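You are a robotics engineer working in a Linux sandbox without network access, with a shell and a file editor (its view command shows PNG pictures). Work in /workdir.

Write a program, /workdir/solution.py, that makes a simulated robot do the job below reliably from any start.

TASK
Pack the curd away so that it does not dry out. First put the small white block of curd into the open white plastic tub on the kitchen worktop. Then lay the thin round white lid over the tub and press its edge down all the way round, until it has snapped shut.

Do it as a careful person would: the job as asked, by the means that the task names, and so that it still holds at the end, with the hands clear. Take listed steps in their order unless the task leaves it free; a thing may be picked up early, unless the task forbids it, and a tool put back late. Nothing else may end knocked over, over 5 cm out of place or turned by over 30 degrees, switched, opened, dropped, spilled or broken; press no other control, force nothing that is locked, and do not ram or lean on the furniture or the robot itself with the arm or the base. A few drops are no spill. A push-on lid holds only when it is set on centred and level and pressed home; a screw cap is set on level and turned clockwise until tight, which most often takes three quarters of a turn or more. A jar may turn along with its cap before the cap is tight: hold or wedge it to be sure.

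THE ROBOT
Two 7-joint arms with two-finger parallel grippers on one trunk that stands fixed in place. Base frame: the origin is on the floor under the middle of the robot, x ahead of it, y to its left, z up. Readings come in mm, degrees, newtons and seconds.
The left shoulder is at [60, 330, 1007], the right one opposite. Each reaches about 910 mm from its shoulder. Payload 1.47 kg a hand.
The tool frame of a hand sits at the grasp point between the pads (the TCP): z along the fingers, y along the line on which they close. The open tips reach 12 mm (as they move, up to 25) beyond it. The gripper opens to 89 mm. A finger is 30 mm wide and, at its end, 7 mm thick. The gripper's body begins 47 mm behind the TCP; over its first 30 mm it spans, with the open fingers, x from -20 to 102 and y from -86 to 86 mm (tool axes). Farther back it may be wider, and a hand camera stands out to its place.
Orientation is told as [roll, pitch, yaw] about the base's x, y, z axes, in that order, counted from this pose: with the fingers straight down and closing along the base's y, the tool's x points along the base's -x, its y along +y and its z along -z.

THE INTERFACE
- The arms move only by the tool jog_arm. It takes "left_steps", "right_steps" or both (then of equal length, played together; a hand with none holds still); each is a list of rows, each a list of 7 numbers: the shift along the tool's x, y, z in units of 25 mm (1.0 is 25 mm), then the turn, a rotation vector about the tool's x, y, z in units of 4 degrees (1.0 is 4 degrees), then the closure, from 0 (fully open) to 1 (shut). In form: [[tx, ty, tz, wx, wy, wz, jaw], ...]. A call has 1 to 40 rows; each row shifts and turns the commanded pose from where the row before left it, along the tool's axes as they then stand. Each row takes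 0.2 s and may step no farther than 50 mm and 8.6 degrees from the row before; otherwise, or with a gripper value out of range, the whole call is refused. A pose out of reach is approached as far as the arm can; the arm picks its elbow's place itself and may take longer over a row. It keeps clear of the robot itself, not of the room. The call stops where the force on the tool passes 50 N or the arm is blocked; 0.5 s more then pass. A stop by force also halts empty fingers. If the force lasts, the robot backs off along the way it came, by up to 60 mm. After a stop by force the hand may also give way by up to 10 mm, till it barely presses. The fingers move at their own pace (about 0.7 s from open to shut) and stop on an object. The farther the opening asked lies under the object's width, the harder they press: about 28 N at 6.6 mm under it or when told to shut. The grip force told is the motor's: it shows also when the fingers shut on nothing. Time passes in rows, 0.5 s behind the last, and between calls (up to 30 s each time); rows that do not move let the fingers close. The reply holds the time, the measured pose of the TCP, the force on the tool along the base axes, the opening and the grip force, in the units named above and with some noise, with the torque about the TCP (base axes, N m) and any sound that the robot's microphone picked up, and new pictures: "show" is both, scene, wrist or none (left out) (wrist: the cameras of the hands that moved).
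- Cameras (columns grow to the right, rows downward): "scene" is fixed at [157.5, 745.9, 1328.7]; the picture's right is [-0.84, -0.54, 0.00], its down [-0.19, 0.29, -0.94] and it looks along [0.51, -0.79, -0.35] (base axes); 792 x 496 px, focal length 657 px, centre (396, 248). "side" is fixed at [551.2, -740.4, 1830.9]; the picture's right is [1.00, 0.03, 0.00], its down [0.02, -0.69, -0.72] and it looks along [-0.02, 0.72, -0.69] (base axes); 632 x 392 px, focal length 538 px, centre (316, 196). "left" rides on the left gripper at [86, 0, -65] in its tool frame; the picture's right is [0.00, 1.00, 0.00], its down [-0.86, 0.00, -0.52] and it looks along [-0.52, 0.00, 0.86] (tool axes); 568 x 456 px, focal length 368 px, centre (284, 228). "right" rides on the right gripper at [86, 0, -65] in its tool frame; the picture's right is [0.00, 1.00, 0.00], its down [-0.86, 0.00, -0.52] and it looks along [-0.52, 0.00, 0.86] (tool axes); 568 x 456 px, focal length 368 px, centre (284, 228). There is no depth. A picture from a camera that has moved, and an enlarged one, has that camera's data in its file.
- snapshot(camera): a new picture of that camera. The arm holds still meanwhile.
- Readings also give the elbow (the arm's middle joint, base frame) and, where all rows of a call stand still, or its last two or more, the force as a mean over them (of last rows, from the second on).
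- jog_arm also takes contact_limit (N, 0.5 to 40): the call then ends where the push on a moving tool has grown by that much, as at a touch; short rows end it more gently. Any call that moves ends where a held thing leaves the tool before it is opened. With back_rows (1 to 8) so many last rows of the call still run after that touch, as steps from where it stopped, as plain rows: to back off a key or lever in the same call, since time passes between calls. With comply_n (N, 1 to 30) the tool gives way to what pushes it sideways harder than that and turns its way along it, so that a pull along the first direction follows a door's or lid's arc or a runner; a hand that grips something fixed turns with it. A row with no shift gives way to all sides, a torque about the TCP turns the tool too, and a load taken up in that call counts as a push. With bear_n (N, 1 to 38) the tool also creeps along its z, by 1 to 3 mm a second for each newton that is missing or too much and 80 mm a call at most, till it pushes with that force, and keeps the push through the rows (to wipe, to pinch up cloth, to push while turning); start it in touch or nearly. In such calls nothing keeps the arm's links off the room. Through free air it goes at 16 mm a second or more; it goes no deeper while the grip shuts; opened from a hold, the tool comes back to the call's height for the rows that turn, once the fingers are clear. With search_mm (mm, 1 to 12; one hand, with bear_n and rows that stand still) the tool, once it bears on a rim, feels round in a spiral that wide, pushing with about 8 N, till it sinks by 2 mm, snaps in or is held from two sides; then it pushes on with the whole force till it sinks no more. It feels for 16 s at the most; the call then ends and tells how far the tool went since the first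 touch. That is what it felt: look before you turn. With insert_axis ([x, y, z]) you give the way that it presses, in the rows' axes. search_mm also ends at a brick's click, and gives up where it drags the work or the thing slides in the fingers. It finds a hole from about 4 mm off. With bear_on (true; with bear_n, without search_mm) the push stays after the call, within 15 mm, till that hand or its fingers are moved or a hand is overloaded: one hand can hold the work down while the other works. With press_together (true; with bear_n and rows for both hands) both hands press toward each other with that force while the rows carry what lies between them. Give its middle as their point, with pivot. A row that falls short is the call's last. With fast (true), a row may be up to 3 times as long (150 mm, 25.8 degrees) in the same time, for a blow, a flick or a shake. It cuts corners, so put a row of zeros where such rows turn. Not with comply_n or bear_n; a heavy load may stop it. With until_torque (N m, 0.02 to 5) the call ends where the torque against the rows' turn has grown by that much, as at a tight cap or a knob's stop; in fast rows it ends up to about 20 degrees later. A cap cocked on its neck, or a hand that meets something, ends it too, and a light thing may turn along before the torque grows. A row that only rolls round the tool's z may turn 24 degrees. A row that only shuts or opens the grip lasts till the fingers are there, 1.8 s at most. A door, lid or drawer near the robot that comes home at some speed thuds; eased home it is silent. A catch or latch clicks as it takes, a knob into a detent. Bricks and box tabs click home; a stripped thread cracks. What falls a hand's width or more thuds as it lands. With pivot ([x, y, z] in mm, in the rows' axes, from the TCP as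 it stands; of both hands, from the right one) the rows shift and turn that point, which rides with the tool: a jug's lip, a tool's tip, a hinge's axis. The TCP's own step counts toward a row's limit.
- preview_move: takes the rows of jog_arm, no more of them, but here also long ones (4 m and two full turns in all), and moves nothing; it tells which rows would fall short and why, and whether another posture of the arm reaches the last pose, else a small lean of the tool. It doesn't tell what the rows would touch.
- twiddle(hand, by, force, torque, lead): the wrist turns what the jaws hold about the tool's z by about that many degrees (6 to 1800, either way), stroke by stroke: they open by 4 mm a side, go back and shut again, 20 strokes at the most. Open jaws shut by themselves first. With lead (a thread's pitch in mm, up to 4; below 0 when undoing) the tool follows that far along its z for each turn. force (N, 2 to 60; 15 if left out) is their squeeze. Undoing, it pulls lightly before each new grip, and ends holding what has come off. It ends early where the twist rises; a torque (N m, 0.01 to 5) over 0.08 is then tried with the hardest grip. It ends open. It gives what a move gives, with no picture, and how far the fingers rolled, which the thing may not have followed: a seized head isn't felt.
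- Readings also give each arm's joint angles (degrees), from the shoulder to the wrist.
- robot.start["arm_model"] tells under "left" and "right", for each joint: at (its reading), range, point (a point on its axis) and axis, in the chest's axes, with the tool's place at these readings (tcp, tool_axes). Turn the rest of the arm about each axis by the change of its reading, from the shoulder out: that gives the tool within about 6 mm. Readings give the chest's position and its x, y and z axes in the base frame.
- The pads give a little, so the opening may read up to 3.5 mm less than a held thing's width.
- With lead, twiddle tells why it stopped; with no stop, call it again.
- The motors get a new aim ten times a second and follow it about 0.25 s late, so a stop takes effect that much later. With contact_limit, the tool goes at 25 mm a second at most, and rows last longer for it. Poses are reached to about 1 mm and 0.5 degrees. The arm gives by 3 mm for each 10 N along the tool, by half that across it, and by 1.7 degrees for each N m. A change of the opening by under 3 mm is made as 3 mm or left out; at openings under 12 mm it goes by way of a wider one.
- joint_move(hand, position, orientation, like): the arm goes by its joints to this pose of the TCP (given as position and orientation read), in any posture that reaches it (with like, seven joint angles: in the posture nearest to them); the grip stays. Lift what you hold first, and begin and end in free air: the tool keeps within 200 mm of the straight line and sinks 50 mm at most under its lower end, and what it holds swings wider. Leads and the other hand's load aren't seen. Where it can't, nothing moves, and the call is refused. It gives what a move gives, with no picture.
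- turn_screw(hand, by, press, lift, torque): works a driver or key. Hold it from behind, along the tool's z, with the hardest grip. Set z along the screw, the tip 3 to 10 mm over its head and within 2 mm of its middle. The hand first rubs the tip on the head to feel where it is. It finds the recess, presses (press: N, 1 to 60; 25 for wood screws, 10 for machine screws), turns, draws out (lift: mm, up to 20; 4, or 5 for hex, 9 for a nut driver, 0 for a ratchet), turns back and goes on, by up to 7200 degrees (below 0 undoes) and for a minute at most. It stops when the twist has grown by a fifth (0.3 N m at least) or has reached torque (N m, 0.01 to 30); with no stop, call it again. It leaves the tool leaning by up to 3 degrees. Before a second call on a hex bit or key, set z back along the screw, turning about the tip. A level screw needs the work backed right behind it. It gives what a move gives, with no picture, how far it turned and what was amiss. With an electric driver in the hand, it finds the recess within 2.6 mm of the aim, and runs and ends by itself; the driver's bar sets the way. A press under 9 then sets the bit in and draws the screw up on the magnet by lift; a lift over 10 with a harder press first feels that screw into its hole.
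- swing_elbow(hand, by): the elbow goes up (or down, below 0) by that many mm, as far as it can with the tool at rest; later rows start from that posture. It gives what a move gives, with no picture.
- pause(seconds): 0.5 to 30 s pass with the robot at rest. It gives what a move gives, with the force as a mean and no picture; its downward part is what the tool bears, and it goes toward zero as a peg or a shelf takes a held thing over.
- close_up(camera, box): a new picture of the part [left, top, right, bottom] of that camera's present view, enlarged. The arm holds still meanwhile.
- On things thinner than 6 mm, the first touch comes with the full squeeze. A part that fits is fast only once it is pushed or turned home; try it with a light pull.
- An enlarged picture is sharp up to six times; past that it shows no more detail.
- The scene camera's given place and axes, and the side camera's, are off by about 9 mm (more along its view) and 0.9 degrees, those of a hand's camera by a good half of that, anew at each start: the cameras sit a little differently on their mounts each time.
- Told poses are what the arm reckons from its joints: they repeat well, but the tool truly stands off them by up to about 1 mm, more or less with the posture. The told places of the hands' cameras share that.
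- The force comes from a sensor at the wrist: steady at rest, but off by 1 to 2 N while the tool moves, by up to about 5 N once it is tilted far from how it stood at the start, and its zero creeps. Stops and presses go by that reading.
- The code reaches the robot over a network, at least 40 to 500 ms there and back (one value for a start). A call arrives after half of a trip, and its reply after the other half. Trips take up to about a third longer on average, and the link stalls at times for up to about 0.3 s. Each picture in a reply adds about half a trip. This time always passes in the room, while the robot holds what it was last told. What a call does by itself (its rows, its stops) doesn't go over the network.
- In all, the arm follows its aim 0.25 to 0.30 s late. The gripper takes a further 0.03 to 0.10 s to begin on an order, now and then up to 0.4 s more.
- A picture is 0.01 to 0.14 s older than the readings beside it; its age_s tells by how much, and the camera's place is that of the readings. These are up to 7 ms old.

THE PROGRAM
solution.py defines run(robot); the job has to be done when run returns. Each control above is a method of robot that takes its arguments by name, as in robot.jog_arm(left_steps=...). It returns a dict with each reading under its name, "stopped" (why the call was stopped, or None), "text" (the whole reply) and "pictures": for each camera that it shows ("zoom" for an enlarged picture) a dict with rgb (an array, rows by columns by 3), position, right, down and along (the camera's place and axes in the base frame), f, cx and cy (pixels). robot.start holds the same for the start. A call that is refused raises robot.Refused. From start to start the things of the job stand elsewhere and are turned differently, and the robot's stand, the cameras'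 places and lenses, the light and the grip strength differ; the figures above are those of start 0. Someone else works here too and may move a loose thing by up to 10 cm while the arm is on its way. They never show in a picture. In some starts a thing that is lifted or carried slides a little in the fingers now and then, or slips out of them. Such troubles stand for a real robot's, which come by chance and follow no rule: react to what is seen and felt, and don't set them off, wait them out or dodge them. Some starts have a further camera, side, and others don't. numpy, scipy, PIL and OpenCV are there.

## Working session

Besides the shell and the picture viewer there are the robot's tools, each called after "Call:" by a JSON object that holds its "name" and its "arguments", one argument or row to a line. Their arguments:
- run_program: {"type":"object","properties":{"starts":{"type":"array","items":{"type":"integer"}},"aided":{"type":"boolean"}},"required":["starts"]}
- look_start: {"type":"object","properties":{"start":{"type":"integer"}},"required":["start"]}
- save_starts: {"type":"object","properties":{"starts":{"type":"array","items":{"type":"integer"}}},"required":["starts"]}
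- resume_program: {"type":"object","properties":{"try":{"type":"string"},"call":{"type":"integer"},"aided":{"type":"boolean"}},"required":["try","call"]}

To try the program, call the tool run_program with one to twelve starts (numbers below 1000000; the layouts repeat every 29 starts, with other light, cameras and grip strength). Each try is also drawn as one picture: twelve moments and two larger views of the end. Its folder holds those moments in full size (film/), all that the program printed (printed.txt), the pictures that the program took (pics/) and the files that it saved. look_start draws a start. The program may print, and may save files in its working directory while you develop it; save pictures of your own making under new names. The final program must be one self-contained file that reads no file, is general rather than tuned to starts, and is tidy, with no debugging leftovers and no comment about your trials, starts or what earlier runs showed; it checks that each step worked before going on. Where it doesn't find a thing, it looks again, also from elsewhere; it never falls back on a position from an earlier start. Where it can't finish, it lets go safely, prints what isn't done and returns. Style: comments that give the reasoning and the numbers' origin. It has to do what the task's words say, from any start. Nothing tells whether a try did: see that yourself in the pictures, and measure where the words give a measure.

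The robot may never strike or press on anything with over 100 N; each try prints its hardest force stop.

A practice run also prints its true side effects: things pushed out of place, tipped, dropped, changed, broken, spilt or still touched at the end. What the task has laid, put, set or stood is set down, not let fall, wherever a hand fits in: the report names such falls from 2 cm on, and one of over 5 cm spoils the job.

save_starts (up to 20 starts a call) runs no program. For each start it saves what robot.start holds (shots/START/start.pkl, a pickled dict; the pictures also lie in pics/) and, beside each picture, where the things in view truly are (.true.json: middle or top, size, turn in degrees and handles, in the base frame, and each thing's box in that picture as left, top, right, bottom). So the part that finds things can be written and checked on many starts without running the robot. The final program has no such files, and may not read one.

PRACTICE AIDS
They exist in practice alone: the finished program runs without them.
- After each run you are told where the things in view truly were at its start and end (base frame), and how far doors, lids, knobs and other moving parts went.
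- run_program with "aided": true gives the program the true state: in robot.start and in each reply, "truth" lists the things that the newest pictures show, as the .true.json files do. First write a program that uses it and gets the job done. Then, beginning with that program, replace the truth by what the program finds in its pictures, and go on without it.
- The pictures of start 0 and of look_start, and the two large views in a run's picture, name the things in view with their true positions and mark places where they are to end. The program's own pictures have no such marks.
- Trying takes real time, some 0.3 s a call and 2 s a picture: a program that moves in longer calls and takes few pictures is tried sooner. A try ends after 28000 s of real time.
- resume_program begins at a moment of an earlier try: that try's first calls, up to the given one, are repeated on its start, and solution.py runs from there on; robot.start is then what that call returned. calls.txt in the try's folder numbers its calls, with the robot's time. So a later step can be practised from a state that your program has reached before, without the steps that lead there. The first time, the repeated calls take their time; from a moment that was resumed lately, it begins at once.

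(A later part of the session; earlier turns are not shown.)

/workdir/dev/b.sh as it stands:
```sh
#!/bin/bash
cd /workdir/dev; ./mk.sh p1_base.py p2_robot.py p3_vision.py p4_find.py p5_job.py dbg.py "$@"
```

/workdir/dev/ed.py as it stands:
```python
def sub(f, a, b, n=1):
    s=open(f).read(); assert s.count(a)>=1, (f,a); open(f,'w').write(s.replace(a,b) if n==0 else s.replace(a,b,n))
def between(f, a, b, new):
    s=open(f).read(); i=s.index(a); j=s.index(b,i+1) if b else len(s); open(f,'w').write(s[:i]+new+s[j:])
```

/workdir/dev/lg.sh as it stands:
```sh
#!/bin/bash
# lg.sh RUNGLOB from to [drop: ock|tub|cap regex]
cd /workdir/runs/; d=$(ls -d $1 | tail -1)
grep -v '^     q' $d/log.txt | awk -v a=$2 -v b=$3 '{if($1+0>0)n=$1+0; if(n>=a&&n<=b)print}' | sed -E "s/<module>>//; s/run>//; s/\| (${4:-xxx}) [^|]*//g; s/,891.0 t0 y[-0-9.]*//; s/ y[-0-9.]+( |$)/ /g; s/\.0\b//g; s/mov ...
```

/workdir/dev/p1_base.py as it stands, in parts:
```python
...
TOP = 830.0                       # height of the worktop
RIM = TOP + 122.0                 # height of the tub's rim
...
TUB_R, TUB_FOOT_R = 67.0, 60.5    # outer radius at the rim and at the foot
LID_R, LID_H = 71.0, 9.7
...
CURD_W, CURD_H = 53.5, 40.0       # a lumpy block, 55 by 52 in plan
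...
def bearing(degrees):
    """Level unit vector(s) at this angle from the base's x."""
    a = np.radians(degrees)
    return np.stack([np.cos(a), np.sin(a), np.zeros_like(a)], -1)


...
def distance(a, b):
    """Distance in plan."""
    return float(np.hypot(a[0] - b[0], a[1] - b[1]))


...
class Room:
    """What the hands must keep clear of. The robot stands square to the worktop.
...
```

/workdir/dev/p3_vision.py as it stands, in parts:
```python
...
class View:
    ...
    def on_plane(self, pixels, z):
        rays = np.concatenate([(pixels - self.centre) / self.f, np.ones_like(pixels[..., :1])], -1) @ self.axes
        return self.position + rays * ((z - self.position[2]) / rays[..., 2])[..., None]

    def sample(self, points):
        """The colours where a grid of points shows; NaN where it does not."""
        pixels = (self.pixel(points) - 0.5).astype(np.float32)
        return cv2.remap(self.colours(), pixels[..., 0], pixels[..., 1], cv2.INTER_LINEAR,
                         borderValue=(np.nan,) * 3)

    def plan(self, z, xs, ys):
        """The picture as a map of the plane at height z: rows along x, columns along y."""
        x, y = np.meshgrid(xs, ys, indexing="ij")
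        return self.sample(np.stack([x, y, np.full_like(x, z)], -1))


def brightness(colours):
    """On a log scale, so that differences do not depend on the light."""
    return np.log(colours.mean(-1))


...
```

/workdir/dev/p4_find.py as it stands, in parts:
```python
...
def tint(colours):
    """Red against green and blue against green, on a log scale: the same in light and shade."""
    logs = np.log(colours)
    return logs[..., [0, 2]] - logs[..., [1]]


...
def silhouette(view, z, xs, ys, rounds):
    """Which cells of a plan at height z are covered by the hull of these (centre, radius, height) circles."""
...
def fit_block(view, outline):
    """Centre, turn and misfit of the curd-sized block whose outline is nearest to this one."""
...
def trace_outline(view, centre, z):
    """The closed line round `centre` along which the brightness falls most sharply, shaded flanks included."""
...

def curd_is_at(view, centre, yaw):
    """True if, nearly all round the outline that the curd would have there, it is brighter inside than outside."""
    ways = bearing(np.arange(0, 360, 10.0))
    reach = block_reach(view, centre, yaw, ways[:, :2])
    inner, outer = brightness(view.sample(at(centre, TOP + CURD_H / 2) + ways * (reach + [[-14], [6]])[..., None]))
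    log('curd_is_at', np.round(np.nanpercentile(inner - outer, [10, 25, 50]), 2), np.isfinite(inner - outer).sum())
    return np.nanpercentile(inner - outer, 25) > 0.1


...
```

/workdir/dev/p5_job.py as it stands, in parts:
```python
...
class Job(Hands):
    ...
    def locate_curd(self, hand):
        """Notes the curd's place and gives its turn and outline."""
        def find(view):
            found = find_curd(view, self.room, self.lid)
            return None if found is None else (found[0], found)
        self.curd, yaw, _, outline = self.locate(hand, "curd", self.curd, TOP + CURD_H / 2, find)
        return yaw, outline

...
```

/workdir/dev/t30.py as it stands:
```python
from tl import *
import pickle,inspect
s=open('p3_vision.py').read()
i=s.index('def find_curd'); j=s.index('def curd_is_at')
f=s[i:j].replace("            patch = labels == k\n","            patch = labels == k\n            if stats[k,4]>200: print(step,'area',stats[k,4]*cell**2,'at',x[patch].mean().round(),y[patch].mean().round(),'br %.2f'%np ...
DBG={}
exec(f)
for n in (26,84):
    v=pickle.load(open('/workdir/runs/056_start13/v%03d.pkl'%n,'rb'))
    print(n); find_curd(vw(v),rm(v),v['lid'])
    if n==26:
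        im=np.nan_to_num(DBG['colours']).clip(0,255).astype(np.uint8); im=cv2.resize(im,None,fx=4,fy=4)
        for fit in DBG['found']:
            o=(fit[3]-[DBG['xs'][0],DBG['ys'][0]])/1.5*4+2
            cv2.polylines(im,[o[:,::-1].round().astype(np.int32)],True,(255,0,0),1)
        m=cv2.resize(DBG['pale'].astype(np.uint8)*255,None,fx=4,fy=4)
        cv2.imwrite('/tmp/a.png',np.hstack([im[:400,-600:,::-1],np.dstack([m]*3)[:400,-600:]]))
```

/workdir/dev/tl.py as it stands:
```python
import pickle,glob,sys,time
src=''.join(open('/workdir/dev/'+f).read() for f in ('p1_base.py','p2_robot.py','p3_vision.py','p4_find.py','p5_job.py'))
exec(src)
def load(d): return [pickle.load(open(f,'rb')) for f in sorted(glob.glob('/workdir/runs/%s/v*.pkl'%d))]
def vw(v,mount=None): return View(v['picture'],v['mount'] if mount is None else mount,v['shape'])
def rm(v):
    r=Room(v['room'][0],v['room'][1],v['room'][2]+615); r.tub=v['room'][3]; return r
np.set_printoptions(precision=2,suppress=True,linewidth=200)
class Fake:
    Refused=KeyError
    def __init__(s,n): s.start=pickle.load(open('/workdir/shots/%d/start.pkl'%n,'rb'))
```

View /tmp/a.png

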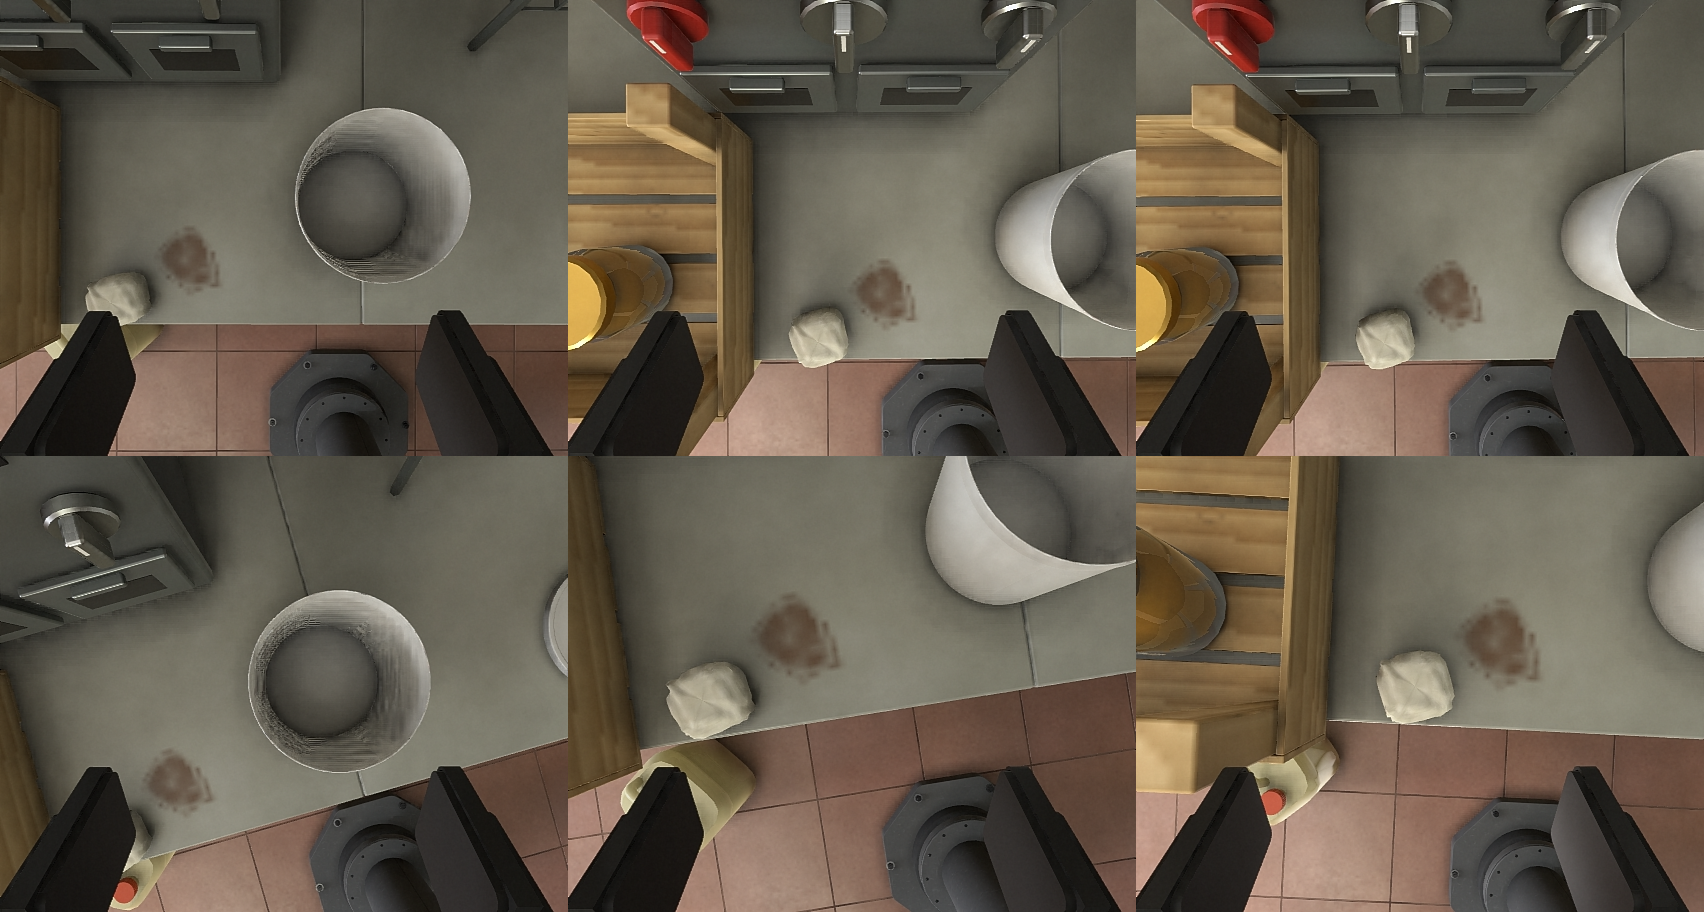

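```bash
cd /workdir/dev; sed -i "s/p3_vision.py/p4_find.py/" t30.py; python3 t30.py && cp /tmp/a.png /tmp/b.png
```

```text
26
0.1 area 14845.5 at 557.0 295.0 br 0.41
0.1 area 771.75 at 548.0 57.0 br 0.35
0.1 area 994.5 at 627.0 379.0 br 0.14
0.1 area 5332.5 at 759.0 183.0 br 0.14
0.1 area 1993.5 at 725.0 367.0 br 0.18
0.2 area 11137.5 at 545.0 308.0 br 0.43
0.2 area 760.5 at 548.0 57.0 br 0.35
0.3 area 4725.0 at 530.0 377.0 br 0.57
0.3 area 4065.75 at 555.0 239.0 br 0.39
0.3 area 760.5 at 548.0 57.0 br 0.35
[(array([525.16, 385.1 ]), 24.0, 6.3), (array([564.95, 247.9 ]), 0.0, 8.8)]
84
0.1 area 24869.25 at 557.0 124.0 br 0.27
0.1 area 1266.75 at 678.0 326.0 br 0.12
0.1 area 1028.25 at 721.0 207.0 br 0.12
0.1 area 879.75 at 814.0 128.0 br 0.12
0.2 area 12845.25 at 542.0 207.0 br 0.30
0.2 area 1075.5 at 562.0 -105.0 br 0.22
0.3 area 922.5 at 507.0 327.0 br 0.42
0.3 area 1361.25 at 549.0 251.0 br 0.32
[(array([550.49, 254.01]), 3.0, 4.9)]
```

View /tmp/b.png

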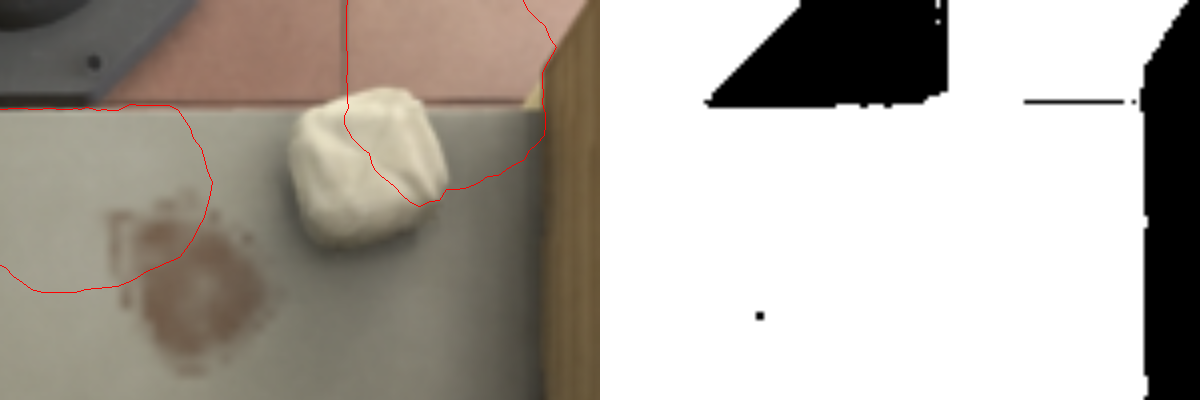

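```bash
cd /workdir/dev; nproc; cat > t31.py <<'E'
# collect all stored views with truth
from tl import *
import os
out=[]
for d in sorted(glob.glob('/workdir/runs/0*_start*')):
    fs=sorted(glob.glob(d+'/v*.pkl'))
    if not fs: continue
    vs=[]
    for f in fs[:60]:
        try: vs.append((f,pickle.load(open(f,'rb'))))
        except Exception as e: pass
    vs=[(f,v) for f,v in vs if isinstance(v,dict) and 'room' in v and v.get('truth')]
    if not vs or vs[-1][1]['room'][0]==500: continue
    last=vs[-1][1]; mounts={v['hand']:v['mount'] for f,v in vs}
    t0=None
    for f,v in vs:
        t=v['truth']
        if not any(k in v['who'] for k in ('look','survey')) or 'curd block' not in t or 'cream tub' not in t: continue
        c=np.array(t['curd block']['centre'])
        if c[2]>852: continue
        out.append(dict(f=f,room=last['room'],mount=mounts[v['hand']],c=c,yaw=t['curd block']['yaw'],tub=np.array(t['cream tub']['centre'][:2]),lid=np.array(t['cream tub cap']['centre'][:2]) if 'cream tub cap' in t else None))
print(len(out),len({o['f'].split('/')[3] for o in out}),len({int(o['f'].split('/')[3].split('start')[1])%29 for o in out}))
pickle.dump(out,open('C.pkl','wb'))
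E
python3 t31.py; python3 - <<'E'
import pickle
L=pickle.load(open('/workdir/dev/L.pkl','rb')); print(type(L),len(L)); 
x=L[0] if isinstance(L,list) else list(L.items())[0]; print(str(x)[:400])
E
```

```text
2
662 44 22
<class 'dict'> 29
(0, {'curd': [677.0, 315.0], 'yaw': -87.0, 'tub': [632.0, 72.0], 'lid': None, 'crate': None, 'knob': None, 'stereo': None, 'jar': None})
```

```bash
cd /workdir/dev; cat > t32.py <<'E'
from tl import *
log=lambda *a:None
old=find_curd
def find_curd(view, room, lid):
    """Centre, turn, misfit and outline of the best curd-like bright patch on the worktop, or None."""
    z, cell = TOP + CURD_H / 2, 3.0
    xs, ys = np.arange(room.edge - 60, room.edge + 500, cell), np.arange(-500.0, room.crate + 60, cell)
    colours = cv2.blur(view.plan(z, xs, ys), (3, 3))
    image = brightness(colours)
    x, y = np.meshgrid(xs, ys, indexing="ij")
    free = np.isfinite(image) & (x > room.edge + 5) & (y < room.crate) & ((x < room.edge + 285) | (y < room.stereo + 15))
    if room.tub is not None:
        free &= ~silhouette(view, z, xs, ys, [(room.tub, TUB_FOOT_R + 7, TOP), (room.tub, TUB_R + 7, RIM)])
    if lid is not None:
        free &= ~silhouette(view, z, xs, ys, [(lid, LID_R + 7, TOP), (lid, LID_R + 7, TOP + LID_H)])
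    if free.sum() < 700:
        return None
    pale = np.linalg.norm(np.nan_to_num(tint(colours)) - np.median(tint(colours[free]), 0), axis=-1) < 0.2
    image = np.where(free & pale, image, np.nan)

    def ring(radius):
        """For each cell, the brightness at twelve places round it, in rising order; unseen ones last."""
        steps = np.round(radius / cell * bearing(np.arange(0, 360, 30.0))[:, :2]).astype(int)
        return np.sort([np.roll(image, step, (0, 1)) for step in steps], 0)

    # The curd is a third brighter than the grey worktop: most of its top must outshine most of its surround.
    inside, outside = ring(13.0), ring(46.0)
    seen = np.isfinite(outside).sum(0)
    score = inside[3] - np.take_along_axis(outside, (seen * 0.75).astype(int)[None], 0)[0]
    score = np.where((seen >= 4) & np.isfinite(inside[8]), score, 0)
    found = []
    for _ in range(4):
        best = np.unravel_index(score.argmax(), score.shape)
        if score[best] < THR:
            break
        sc=score[best]
        near = np.hypot(x - x[best], y - y[best]) < 35
        peak = near & (score > 0.7 * score[best])
        fit = (np.array([x[peak].mean(), y[peak].mean()]),)
        for _ in range(2):
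            outline = trace_outline(view, fit[0], z)
            fit = (*fit_block(view, outline), outline)
        found.append(fit); ALL.append((sc,fit))
        score[near] = 0
    return min((fit for fit in found if fit[2] < 4.5), key=lambda fit: fit[2], default=None)
THR=0.12
C=pickle.load(open('C.pkl','rb'))
res=[]
import warnings; warnings.simplefilter('ignore')
for o in C[int(sys.argv[1])::int(sys.argv[2])]:
    v=pickle.load(open(o['f'],'rb')); view=vw(v,o['mount'])
    r=Room(o['room'][0],o['room'][1],o['room'][2]+615); r.tub=o['tub']
    pts=o['c']+30*bearing(np.arange(0,360,30.)); vis=np.isfinite(view.sample(pts[None])[0,:,0]).mean()
    xs=np.arange(o['c'][0]-30,o['c'][0]+31,3.); ys=np.arange(o['c'][1]-30,o['c'][1]+31,3.)
    hid=silhouette(view,850,xs,ys,[(r.tub,TUB_FOOT_R,TOP),(r.tub,TUB_R,RIM)]).mean()
    ALL=[]
    t=time.time(); a=old(view,r,o['lid']); t1=time.time(); b=find_curd(view,r,o['lid']); t2=time.time()
    e=lambda f: None if f is None else distance(f[0],o['c'])
    res.append(dict(f=o['f'],vis=vis,hid=hid,a=e(a),b=e(b),all=[(s,f[2],e(f)) for s,f in ALL],t=(t1-t,t2-t1),off=distance(view.on_plane(view.centre,850),o['c'])))
pickle.dump(res,open('R%s.pkl'%sys.argv[1],'wb'))
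E
cat > t33.py <<'E'
import pickle,numpy as np
R=pickle.load(open('R0.pkl','rb'))+pickle.load(open('R1.pkl','rb'))
for name,sel in (('full',lambda r:r['vis']==1 and r['hid']<0.02),('part',lambda r:r['vis']>0.4 and r['hid']<0.5 and not(r['vis']==1 and r['hid']<0.02)),('hidden',lambda r:not(r['vis']>0.4 and r['hid']<0.5)),('close',lambda r:r['off']<30 and r['hid']<0.02)):
    S=[r for r in R if sel(r)]
    for k in 'ab':
        e=np.array([np.nan if r[k] is None else r[k] for r in S])
        print(name,k,len(S),'none',np.isnan(e).sum(),'false',(e>25).sum(),'err50/95/max',np.round(np.nanpercentile(e[e<=25],[50,95,100]),1) if (e<=25).any() else '')
print(np.mean([r['t'] for r in R],0))
T=np.array([x for r in R for x in r['all']])
print('true: score',np.round(np.percentile(T[T[:,2]<12,0],[0,2,10,50]),2),'misfit',np.round(np.percentile(T[T[:,2]<12,1],[50,90,98,100]),1))
F=T[(T[:,2]>25)&(T[:,1]<4.5)]
print('false with misfit<4.5:',len(F),np.round(F[np.argsort(-F[:,0])][:12],2).tolist())
for r in R:
    if (r['vis']==1 and r['hid']<0.02 and (r['b'] is None or r['b']>12)) or (r['b'] or 0)>25: print(r['f'][14:],round(r['vis'],2),round(r['hid'],2),r['a'] and round(r['a']),r['b'] and round(r['b']),np.round(r['all'],2).tolist())
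E
(python3 t32.py 0 2 & python3 t32.py 1 2; wait); python3 t33.py | cut -c1-220 | head -60
```

```text
full a 301 none 4 false 3 err50/95/max [ 2.1  5.1 10.2]
full b 301 none 156 false 0 err50/95/max [2.3 5.1 5.7]
part a 126 none 33 false 24 err50/95/max [ 2.3  7.5 10.8]
part b 126 none 99 false 4 err50/95/max [ 3.6 10.8 11.1]
hidden a 235 none 194 false 41 err50/95/max 
hidden b 235 none 233 false 2 err50/95/max 
close a 100 none 0 false 0 err50/95/max [1.8 4.8 9.7]
close b 100 none 81 false 0 err50/95/max [1.7 5.4 5.4]
[0.06776316 0.02356304]
true: score [0.12 0.18 0.25 0.51] misfit [1.7 2.2 3.4 3.7]
false with misfit<4.5: 24 [[0.32, 3.47, 201.63], [0.28, 3.45, 199.41], [0.23, 3.34, 342.97], [0.23, 3.81, 341.8], [0.22, 3.97, 344.1], [0.21, 3.75, 492.95], [0.19, 3.67, 219.87], [0.19, 3.75, 219.24], [0.19, 3.4, 343.09]
014_start20/v024.pkl 1.0 0.0 2 None []
014_start5/v016.pkl 1.0 0.0 10 None [[0.15, 7.18, 359.61]]
015_start5/v028.pkl 1.0 0.0 1 None []
017_start6/v020.pkl 1.0 0.0 2 None []
018_start6/v016.pkl 1.0 0.0 2 None []
018_start6/v020.pkl 1.0 0.0 1 None []
019_start6/v020.pkl 1.0 0.0 1 None []
020_start6/v020.pkl 1.0 0.0 1 None []
021_start11/v005.pkl 1.0 0.0 5 None []
021_start19/v005.pkl 1.0 0.0 9 None []
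021_start4/v005.pkl 1.0 0.0 5 None []
027_start0/v016.pkl 1.0 0.0 2 None []
027_start0/v020.pkl 1.0 0.0 2 None []
027_start6/v016.pkl 1.0 0.0 2 None []
027_start6/v020.pkl 1.0 0.0 2 None []
030_start0/v016.pkl 1.0 0.0 2 None []
030_start0/v020.pkl 1.0 0.0 2 None []
030_start0/v024.pkl 1.0 0.0 2 None []
030_start1/v016.pkl 1.0 0.0 2 None []
030_start1/v020.pkl 1.0 0.0 3 None []
030_start1/v024.pkl 1.0 0.0 2 None []
030_start1/v028.pkl 1.0 0.0 2 None []
030_start1/v032.pkl 1.0 0.0 3 None []
030_start1/v036.pkl 1.0 0.0 3 None []
030_start1/v040.pkl 1.0 0.0 3 None []
030_start1/v044.pkl 1.0 0.0 3 None []
030_start1/v048.pkl 1.0 0.0 2 None []
030_start1/v052.pkl 1.0 0.0 2 None []
030_start1/v056.pkl 1.0 0.0 3 None []
030_start5/v028.pkl 1.0 0.0 1 None []
030_start5/v037.pkl 1.0 0.0 2 None []
030_start5/v046.pkl 1.0 0.0 2 None []
030_start5/v055.pkl 1.0 0.0 1 None []
030_start5/v064.pkl 1.0 0.0 2 None []
030_start5/v073.pkl 1.0 0.0 2 None []
030_start5/v082.pkl 1.0 0.0 2 None []
030_start5/v090.pkl 1.0 0.0 2 None []
030_start5/v099.pkl 1.0 0.0 1 None []
030_start9/v004.pkl 1.0 0.0 5 None []
030_start9/v026.pkl 1.0 0.0 2 None []
030_start9/v030.pkl 1.0 0.0 1 None []
030_start9/v034.pkl 1.0 0.0 2 None []
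030_start9/v038.pkl 1.0 0.0 2 None []
030_start9/v042.pkl 1.0 0.0 2 None []
030_start9/v046.pkl 1.0 0.0 2 None []
030_start9/v050.pkl 1.0 0.0 2 None []
030_start9/v054.pkl 1.0 0.0 2 None []
030_start9/v058.pkl 1.0 0.0 1 None []
031_start0/v026.pkl 1.0 0.0 2 None []
```

```bash
cd /workdir/dev; sed -i 's/cv2.blur(view.plan(z, xs, ys), (3, 3))/cv2.GaussianBlur(view.plan(z, xs, ys), (3, 3), 1.0)/' t32.py; (python3 t32.py 0 2 & python3 t32.py 1 2; wait); python3 t33.py | cut -c1-220 | head -40; grep -n "cv2.blur" p*.py
```

```text
full a 301 none 4 false 3 err50/95/max [ 2.1  5.1 10.2]
full b 301 none 1 false 0 err50/95/max [2.2 5.  9.6]
part a 126 none 33 false 24 err50/95/max [ 2.3  7.5 10.8]
part b 126 none 43 false 13 err50/95/max [ 2.4  9.1 11.1]
hidden a 235 none 194 false 41 err50/95/max 
hidden b 235 none 224 false 11 err50/95/max 
close a 100 none 0 false 0 err50/95/max [1.8 4.8 9.7]
close b 100 none 0 false 0 err50/95/max [1.9 4.8 9.6]
[0.07106431 0.04104304]
true: score [0.12 0.18 0.25 0.35] misfit [1.7 2.8 5.2 7.6]
false with misfit<4.5: 104 [[0.61, 4.2, 191.65], [0.43, 4.38, 124.93], [0.42, 4.23, 124.89], [0.32, 3.65, 201.41], [0.32, 4.46, 118.33], [0.32, 2.24, 218.17], [0.31, 3.41, 213.66], [0.31, 4.06, 120.03], [0.31, 3.12, 218.
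014_start20/v020.pkl 0.42 0.0 None 121 [[0.16, 4.23, 121.37]]
014_start20/v028.pkl 0.42 0.0 60 127 [[0.15, 2.89, 127.13]]
033_start15/v479.pkl 1.0 0.0 None None []
043_start10/v022.pkl 0.0 0.0 None 251 [[0.19, 3.91, 123.15], [0.17, 9.7, 526.62], [0.14, 3.45, 250.82], [0.13, 9.93, 575.7]]
043_start24/v022.pkl 0.0 0.0 530 153 [[0.22, 3.35, 153.24], [0.13, 8.85, 750.21]]
044_start10/v022.pkl 0.0 0.0 None 248 [[0.22, 4.86, 123.51], [0.19, 9.78, 526.98], [0.14, 4.22, 248.24]]
056_start13/v004.pkl 0.58 0.0 None 67 [[0.14, 4.41, 66.94]]
056_start13/v051.pkl 0.0 0.05 None 935 [[0.13, 4.43, 934.83], [0.12, 6.45, 785.61]]
056_start13/v076.pkl 0.0 0.0 None 593 [[0.19, 4.19, 592.63], [0.12, 5.88, 521.04]]
056_start13/v084.pkl 0.0 0.0 102 68 [[0.14, 3.59, 68.03]]
014_start20/v022.pkl 0.5 0.0 None 429 [[0.12, 3.7, 428.78]]
017_start6/v022.pkl 0.58 0.0 163 67 [[0.17, 3.28, 66.98]]
019_start6/v022.pkl 0.58 0.0 None 67 [[0.18, 3.12, 67.06]]
020_start6/v022.pkl 0.5 0.0 178 69 [[0.19, 4.19, 69.15]]
027_start12/v018.pkl 0.0 0.0 96 538 [[0.13, 3.32, 538.25]]
031_start1/v066.pkl 0.67 0.17 None 224 [[0.27, 5.45, 8.29], [0.26, 3.28, 224.13], [0.21, 6.01, 277.75]]
043_start10/v016.pkl 0.0 0.0 None 120 [[0.31, 4.06, 120.03]]
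043_start20/v020.pkl 0.42 0.0 58 125 [[0.12, 3.97, 124.85]]
043_start24/v020.pkl 0.42 0.0 300 570 [[0.12, 4.03, 569.5]]
044_start20/v028.pkl 0.42 0.0 55 125 [[0.15, 3.51, 125.06]]
056_start13/v028.pkl 0.0 0.0 None 70 [[0.12, 2.83, 70.25]]
056_start13/v045.pkl 0.58 0.0 None 232 [[0.22, 6.25, 15.47], [0.13, 4.03, 232.44]]
056_start13/v057.pkl 0.0 0.0 None 70 [[0.15, 2.56, 69.66]]
056_start13/v070.pkl 0.0 0.0 210 203 [[0.18, 2.76, 203.42], [0.12, 6.54, 564.5]]
056_start3/v022.pkl 0.58 0.0 308 373 [[0.37, 5.84, 413.42], [0.31, 4.54, 8.86], [0.18, 3.91, 372.59], [0.18, 7.53, 70.8]]
p4_find.py:97:    gain = np.sqrt(np.maximum(fall - cv2.blur(fall, (17, 1)), 0))    # sharp steps count, slopes do not
```

```bash
cd /workdir/dev; python3 - <<'E'
from ed import *
sub('t32.py',"found.append(fit); ALL.append((sc,fit))","""out = outline - fit[0]; out /= np.linalg.norm(out,axis=1)[:,None]
        a, b = brightness(view.sample(np.stack([np.column_stack([outline + d * out, np.full(len(out), z)]) for d in (-3, 3)])))
        fit = fit + (np.nanpercentile(a - b, 50),np.nanpercentile(a - b, 30))
        found.append(fit); ALL.append((sc,fit))""")
sub('t32.py',"(s,f[2],e(f))","(s,f[2],e(f),f[4],f[5])")
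E
(python3 t32.py 0 2 & python3 t32.py 1 2; wait); python3 - <<'E'
import pickle,numpy as np
R=pickle.load(open('/workdir/dev/R0.pkl','rb'))+pickle.load(open('/workdir/dev/R1.pkl','rb'))
T=np.array([x for r in R for x in r['all']])
np.set_printoptions(precision=2,suppress=True,linewidth=200)
g=T[T[:,2]<12]; b=T[(T[:,2]>25)&(T[:,1]<5)]
for c,n in ((0,'score'),(3,'step50'),(4,'step30')):
    print(n,'true',np.percentile(g[:,c],[0,1,5,20,50]),'false',np.percentile(b[:,c],[50,80,90,95,99,100]),len(g),len(b))
print(b[np.argsort(-b[:,4])][:10])
E
```

```text
score true [0.12 0.16 0.21 0.28 0.35] false [0.18 0.26 0.3  0.32 0.43 0.61] 381 149
step50 true [0.25 0.29 0.35 0.44 0.53] false [0.11 0.34 0.41 0.5  0.63 0.65] 381 149
step30 true [0.03 0.18 0.24 0.35 0.44] false [0.02 0.16 0.27 0.32 0.47 0.5 ] 381 149
[[  0.13   4.19 185.36   0.63   0.5 ]
 [  0.14   4.05 185.66   0.63   0.49]
 [  0.17   4.44 228.35   0.56   0.46]
 [  0.14   4.02 182.46   0.52   0.44]
 [  0.12   4.87 669.53   0.42   0.38]
 [  0.12   4.72 669.13   0.42   0.38]
 [  0.13   4.81 139.45   0.55   0.36]
 [  0.19   4.19 592.63   0.37   0.32]
 [  0.18   2.42 177.55   0.35   0.31]
 [  0.32   4.46 118.33   0.48   0.31]]
```

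```bash
cd /workdir/dev; python3 - <<'E'
from ed import *
between('p4_find.py','def find_curd','def curd_is_at','''def outline_step(view, centre, outline):
    """The fall of brightness across an outline that 70 % of it reach; only the curd has a sharp one all round."""
    out = (outline - centre) / np.linalg.norm(outline - centre, axis=1)[:, None]
    sides = np.insert(outline + np.array([-3, 3])[:, None, None] * out, 2, TOP + CURD_H / 2, axis=2)
    inner, outer = brightness(view.sample(sides))
    return np.percentile(np.nan_to_num(inner - outer), 30)


def find_curd(view, room, lid):
    """Centre, turn and outline of the best curd-like bright patch on the worktop, or None."""
    z, cell = TOP + CURD_H / 2, 3.0
    xs, ys = np.arange(room.edge - 60, room.edge + 500, cell), np.arange(-560.0, room.crate + 60, cell)
    colours = cv2.GaussianBlur(view.plan(z, xs, ys), (3, 3), 1.0)
    x, y = np.meshgrid(xs, ys, indexing="ij")
    free = np.isfinite(colours[..., 0]) & (x > room.edge + 5) & (y < room.crate)
    free &= (x < room.edge + 285) | (y < room.stereo + 15)
    if room.tub is not None:
        free &= ~silhouette(view, z, xs, ys, [(room.tub, TUB_FOOT_R + 7, TOP), (room.tub, TUB_R + 7, RIM)])
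    if lid is not None:
        free &= ~silhouette(view, z, xs, ys, [(lid, LID_R + 7, TOP), (lid, LID_R + 7, TOP + LID_H)])
    if free.sum() < 700:
        return None
    pale = np.linalg.norm(np.nan_to_num(tint(colours)) - np.median(tint(colours[free]), 0), axis=-1) < 0.2
    image = np.where(free & pale, brightness(colours), np.nan)

    def ring(radius):
        """For each cell, the brightness at twelve places round it, in rising order; unseen ones last."""
        steps = np.round(radius / cell * bearing(np.arange(0, 360, 30.0))[:, :2]).astype(int)
        return np.sort([np.roll(image, step, (0, 1)) for step in steps], 0)

    # The curd is a third brighter than the grey worktop: most of its top outshines most of its surround.
    inside, outside = ring(13.0), ring(46.0)
    seen = np.isfinite(outside).sum(0)
    contrast = inside[3] - np.take_along_axis(outside, (seen * 0.75).astype(int)[None], 0)[0]
    contrast = np.where((seen >= 4) & np.isfinite(inside[8]), contrast, 0)
    found = []
    for _ in range(4):
        best, peak = contrast.argmax(), contrast.max()
        if peak < 0.15:
            break
        near = np.hypot(x - x.flat[best], y - y.flat[best]) < 35
        centre = np.array([grid[near & (contrast > 0.7 * peak)].mean() for grid in (x, y)])
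        for _ in range(2):
            outline = trace_outline(view, centre, z)
            centre, yaw, misfit = fit_block(view, outline)
        step = outline_step(view, centre, outline)
        if misfit < 4.5 and step > 0.15:
            found.append((misfit - 5 * peak - 3 * step, (centre, yaw, outline)))
        contrast[near] = 0
    return min(found, key=lambda fit: fit[0])[1] if found else None


''')
sub('p5_job.py','self.curd, yaw, _, outline = self.locate','self.curd, yaw, outline = self.locate')
s=open('t32.py').read()
i=s.index('old=find_curd'); j=s.index('THR=0.12')
open('t32.py','w').write(s[:i]+'old=find_curd\n'+s[j:].replace("a=old(view,r,o['lid'])","a=None"))
sub('t33.py',"for k in 'ab'","for k in 'b'")
s=open('t33.py').read(); i=s.index('T=np.array'); j=s.index('for r in R:\n    if')
open('t33.py','w').write(s[:i]+s[j:])
E
(python3 t32.py 0 2 & python3 t32.py 1 2; wait); python3 t33.py | cut -c1-220 | head -40
```

```text
full b 301 none 1 false 0 err50/95/max [2.2 5.  9.6]
part b 126 none 74 false 0 err50/95/max [ 2.3  9.7 11.1]
hidden b 235 none 234 false 1 err50/95/max 
close b 100 none 0 false 0 err50/95/max [1.9 4.8 9.6]
[1.06460018e-06 3.71060501e-02]
033_start15/v479.pkl 1.0 0.0 None None []
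056_start13/v076.pkl 0.0 0.0 None 593 []
```

```bash
cd /workdir/dev; python3 - <<'E'
from ed import *
sub('p4_find.py','return np.percentile(np.nan_to_num(inner - outer), 30)','return np.percentile(np.nan_to_num(inner - outer, nan=0.2), 30)')
E
(python3 t32.py 0 2 & python3 t32.py 1 2; wait); python3 t33.py | cut -c1-220 | head -40
```

```text
full b 301 none 1 false 0 err50/95/max [2.2 5.  9.6]
part b 126 none 58 false 0 err50/95/max [ 2.4  9.2 11.1]
hidden b 235 none 233 false 2 err50/95/max 
close b 100 none 0 false 0 err50/95/max [1.9 4.8 9.6]
[1.17948768e-06 3.72403748e-02]
033_start15/v479.pkl 1.0 0.0 None None []
056_start13/v076.pkl 0.0 0.0 None 593 []
043_start10/v016.pkl 0.0 0.0 None 120 []
```

```bash
cd /workdir/dev; ./lg.sh 056_start13 172 186 'ock|tub'; cat > t34.py <<'E'
from tl import *
ims=[]
for n in sys.argv[2:]:
    v=pickle.load(open('/workdir/runs/%s/v%03d.pkl'%(sys.argv[1],int(n)),'rb'))
    ims.append(v['picture']['rgb'])
while len(ims)%2 and len(ims)>2: ims.append(ims[0]*0)
im=np.vstack([np.hstack(ims[i:i+2]) for i in range(0,len(ims),2)])
cv2.imwrite('/tmp/a.png',im[...,::-1])
E
ls ../runs/056_start13 | grep '^v1[4-9]' | tr '\n' ' '; python3 t34.py 056_start13 142 176
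```

```text
172 look>transfer>follow r t270 p 518.4,-217.2,1018.9 o 0.2,31.1,-166.4 F -0.1,0.3,0.5 w 0 ff 20.3  | cap 591,-181,835 t180 
173 locate>look>grip r t272 p 518.3,-217.2,1019.2 o 0.2,31.1,-166 F 0.1,0.3,0.5 w 88.8 ff 0.1  | cap 591,-181,835 t180 
174 locate>look>picture r t272 p 518.3,-217.2,1019.2 o 0.2,31.1,-166 F 0.1,0.3,0.5 w 88.8 ff 0.1  | cap 591,-181,835 t180 
175 look>transfer>follow r t274 p 551.1,-192,1019.3 o 0.2,31,-164.3 F 0,0.4,0.5 w 88.8 ff 0.1  | cap 591,-181,835 t180 
176 locate>look>picture r t274 p 551.1,-192,1019.3 o 0.2,31,-164.3 F 0,0.4,0.5 w 88.8 ff 0.1  | cap 591,-181,835 t180 
177 close_tub>draw_lid_to_edge>grip r t276 p 550.7,-192.2,1019.6 o 0.1,31.2,-164.3 F 0,0.3,0.3 w 40.4 ff 0.1  | cap 591,-181,835 t180 
178 draw_lid_to_edge>transfer>follow r t280 p 594.9,-171.7,915.9 o -0.3,-8.1,60.1 F 0.3,0.3,0.1 w 40.4 ff 0  | cap 591,-181,835 t180 
179 touch_down>mv r t281 p 594.3,-171.9,879.1 o 0.4,-7.9,60.1 F -0.2,0,0.2 w 40.4 ff 0.1  | cap 591,-181,835 t180 
181 draw_lid_to_edge>touch_down>line r t287 p 594.7,-171.1,859.1 o -0.2,-8,60.2 F 0.1,0.2,0.9 w 40.4 ff 0.2 STOP | cap 591,-181,835 t180 
182 draw_lid_to_edge>shift>line r t289 p 594.6,-171.3,914.4 o -0.3,-8,60.2 F 0.3,0.4,0.3 w 40.4 ff 0  | cap 591,-181,835 t180 
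183 look>transfer>follow r t293 p 551,-193,1019.7 o -0.1,31.4,-164.2 F 0,0.5,0.2 w 40.4 ff 0.2  | cap 591,-181,835 t180 
184 locate>look>grip r t294 p 550.6,-192.8,1019.4 o -0.2,31.3,-164.3 F -0.4,0.4,0.5 w 88.8 ff 0.1  | cap 591,-181,835 t180 
185 locate>look>picture r t294 p 550.6,-192.8,1019.4 o -0.2,31.3,-164.3 F -0.4,0.4,0.5 w 88.8 ff 0.1  | cap 591,-181,835 t180 
186 close_tub>draw_lid_to_edge>grip r t297 p 550.6,-192.8,1019.4 o -0.2,31.3,-164.3 F -0.4,0.3,0.5 w 39.6 ff 0  | cap 591,-181,835 t180 
v140.pkl v142.pkl v152.pkl v155.pkl v168.pkl v170.pkl v174.pkl v176.pkl v185.pkl v194.pkl 
```

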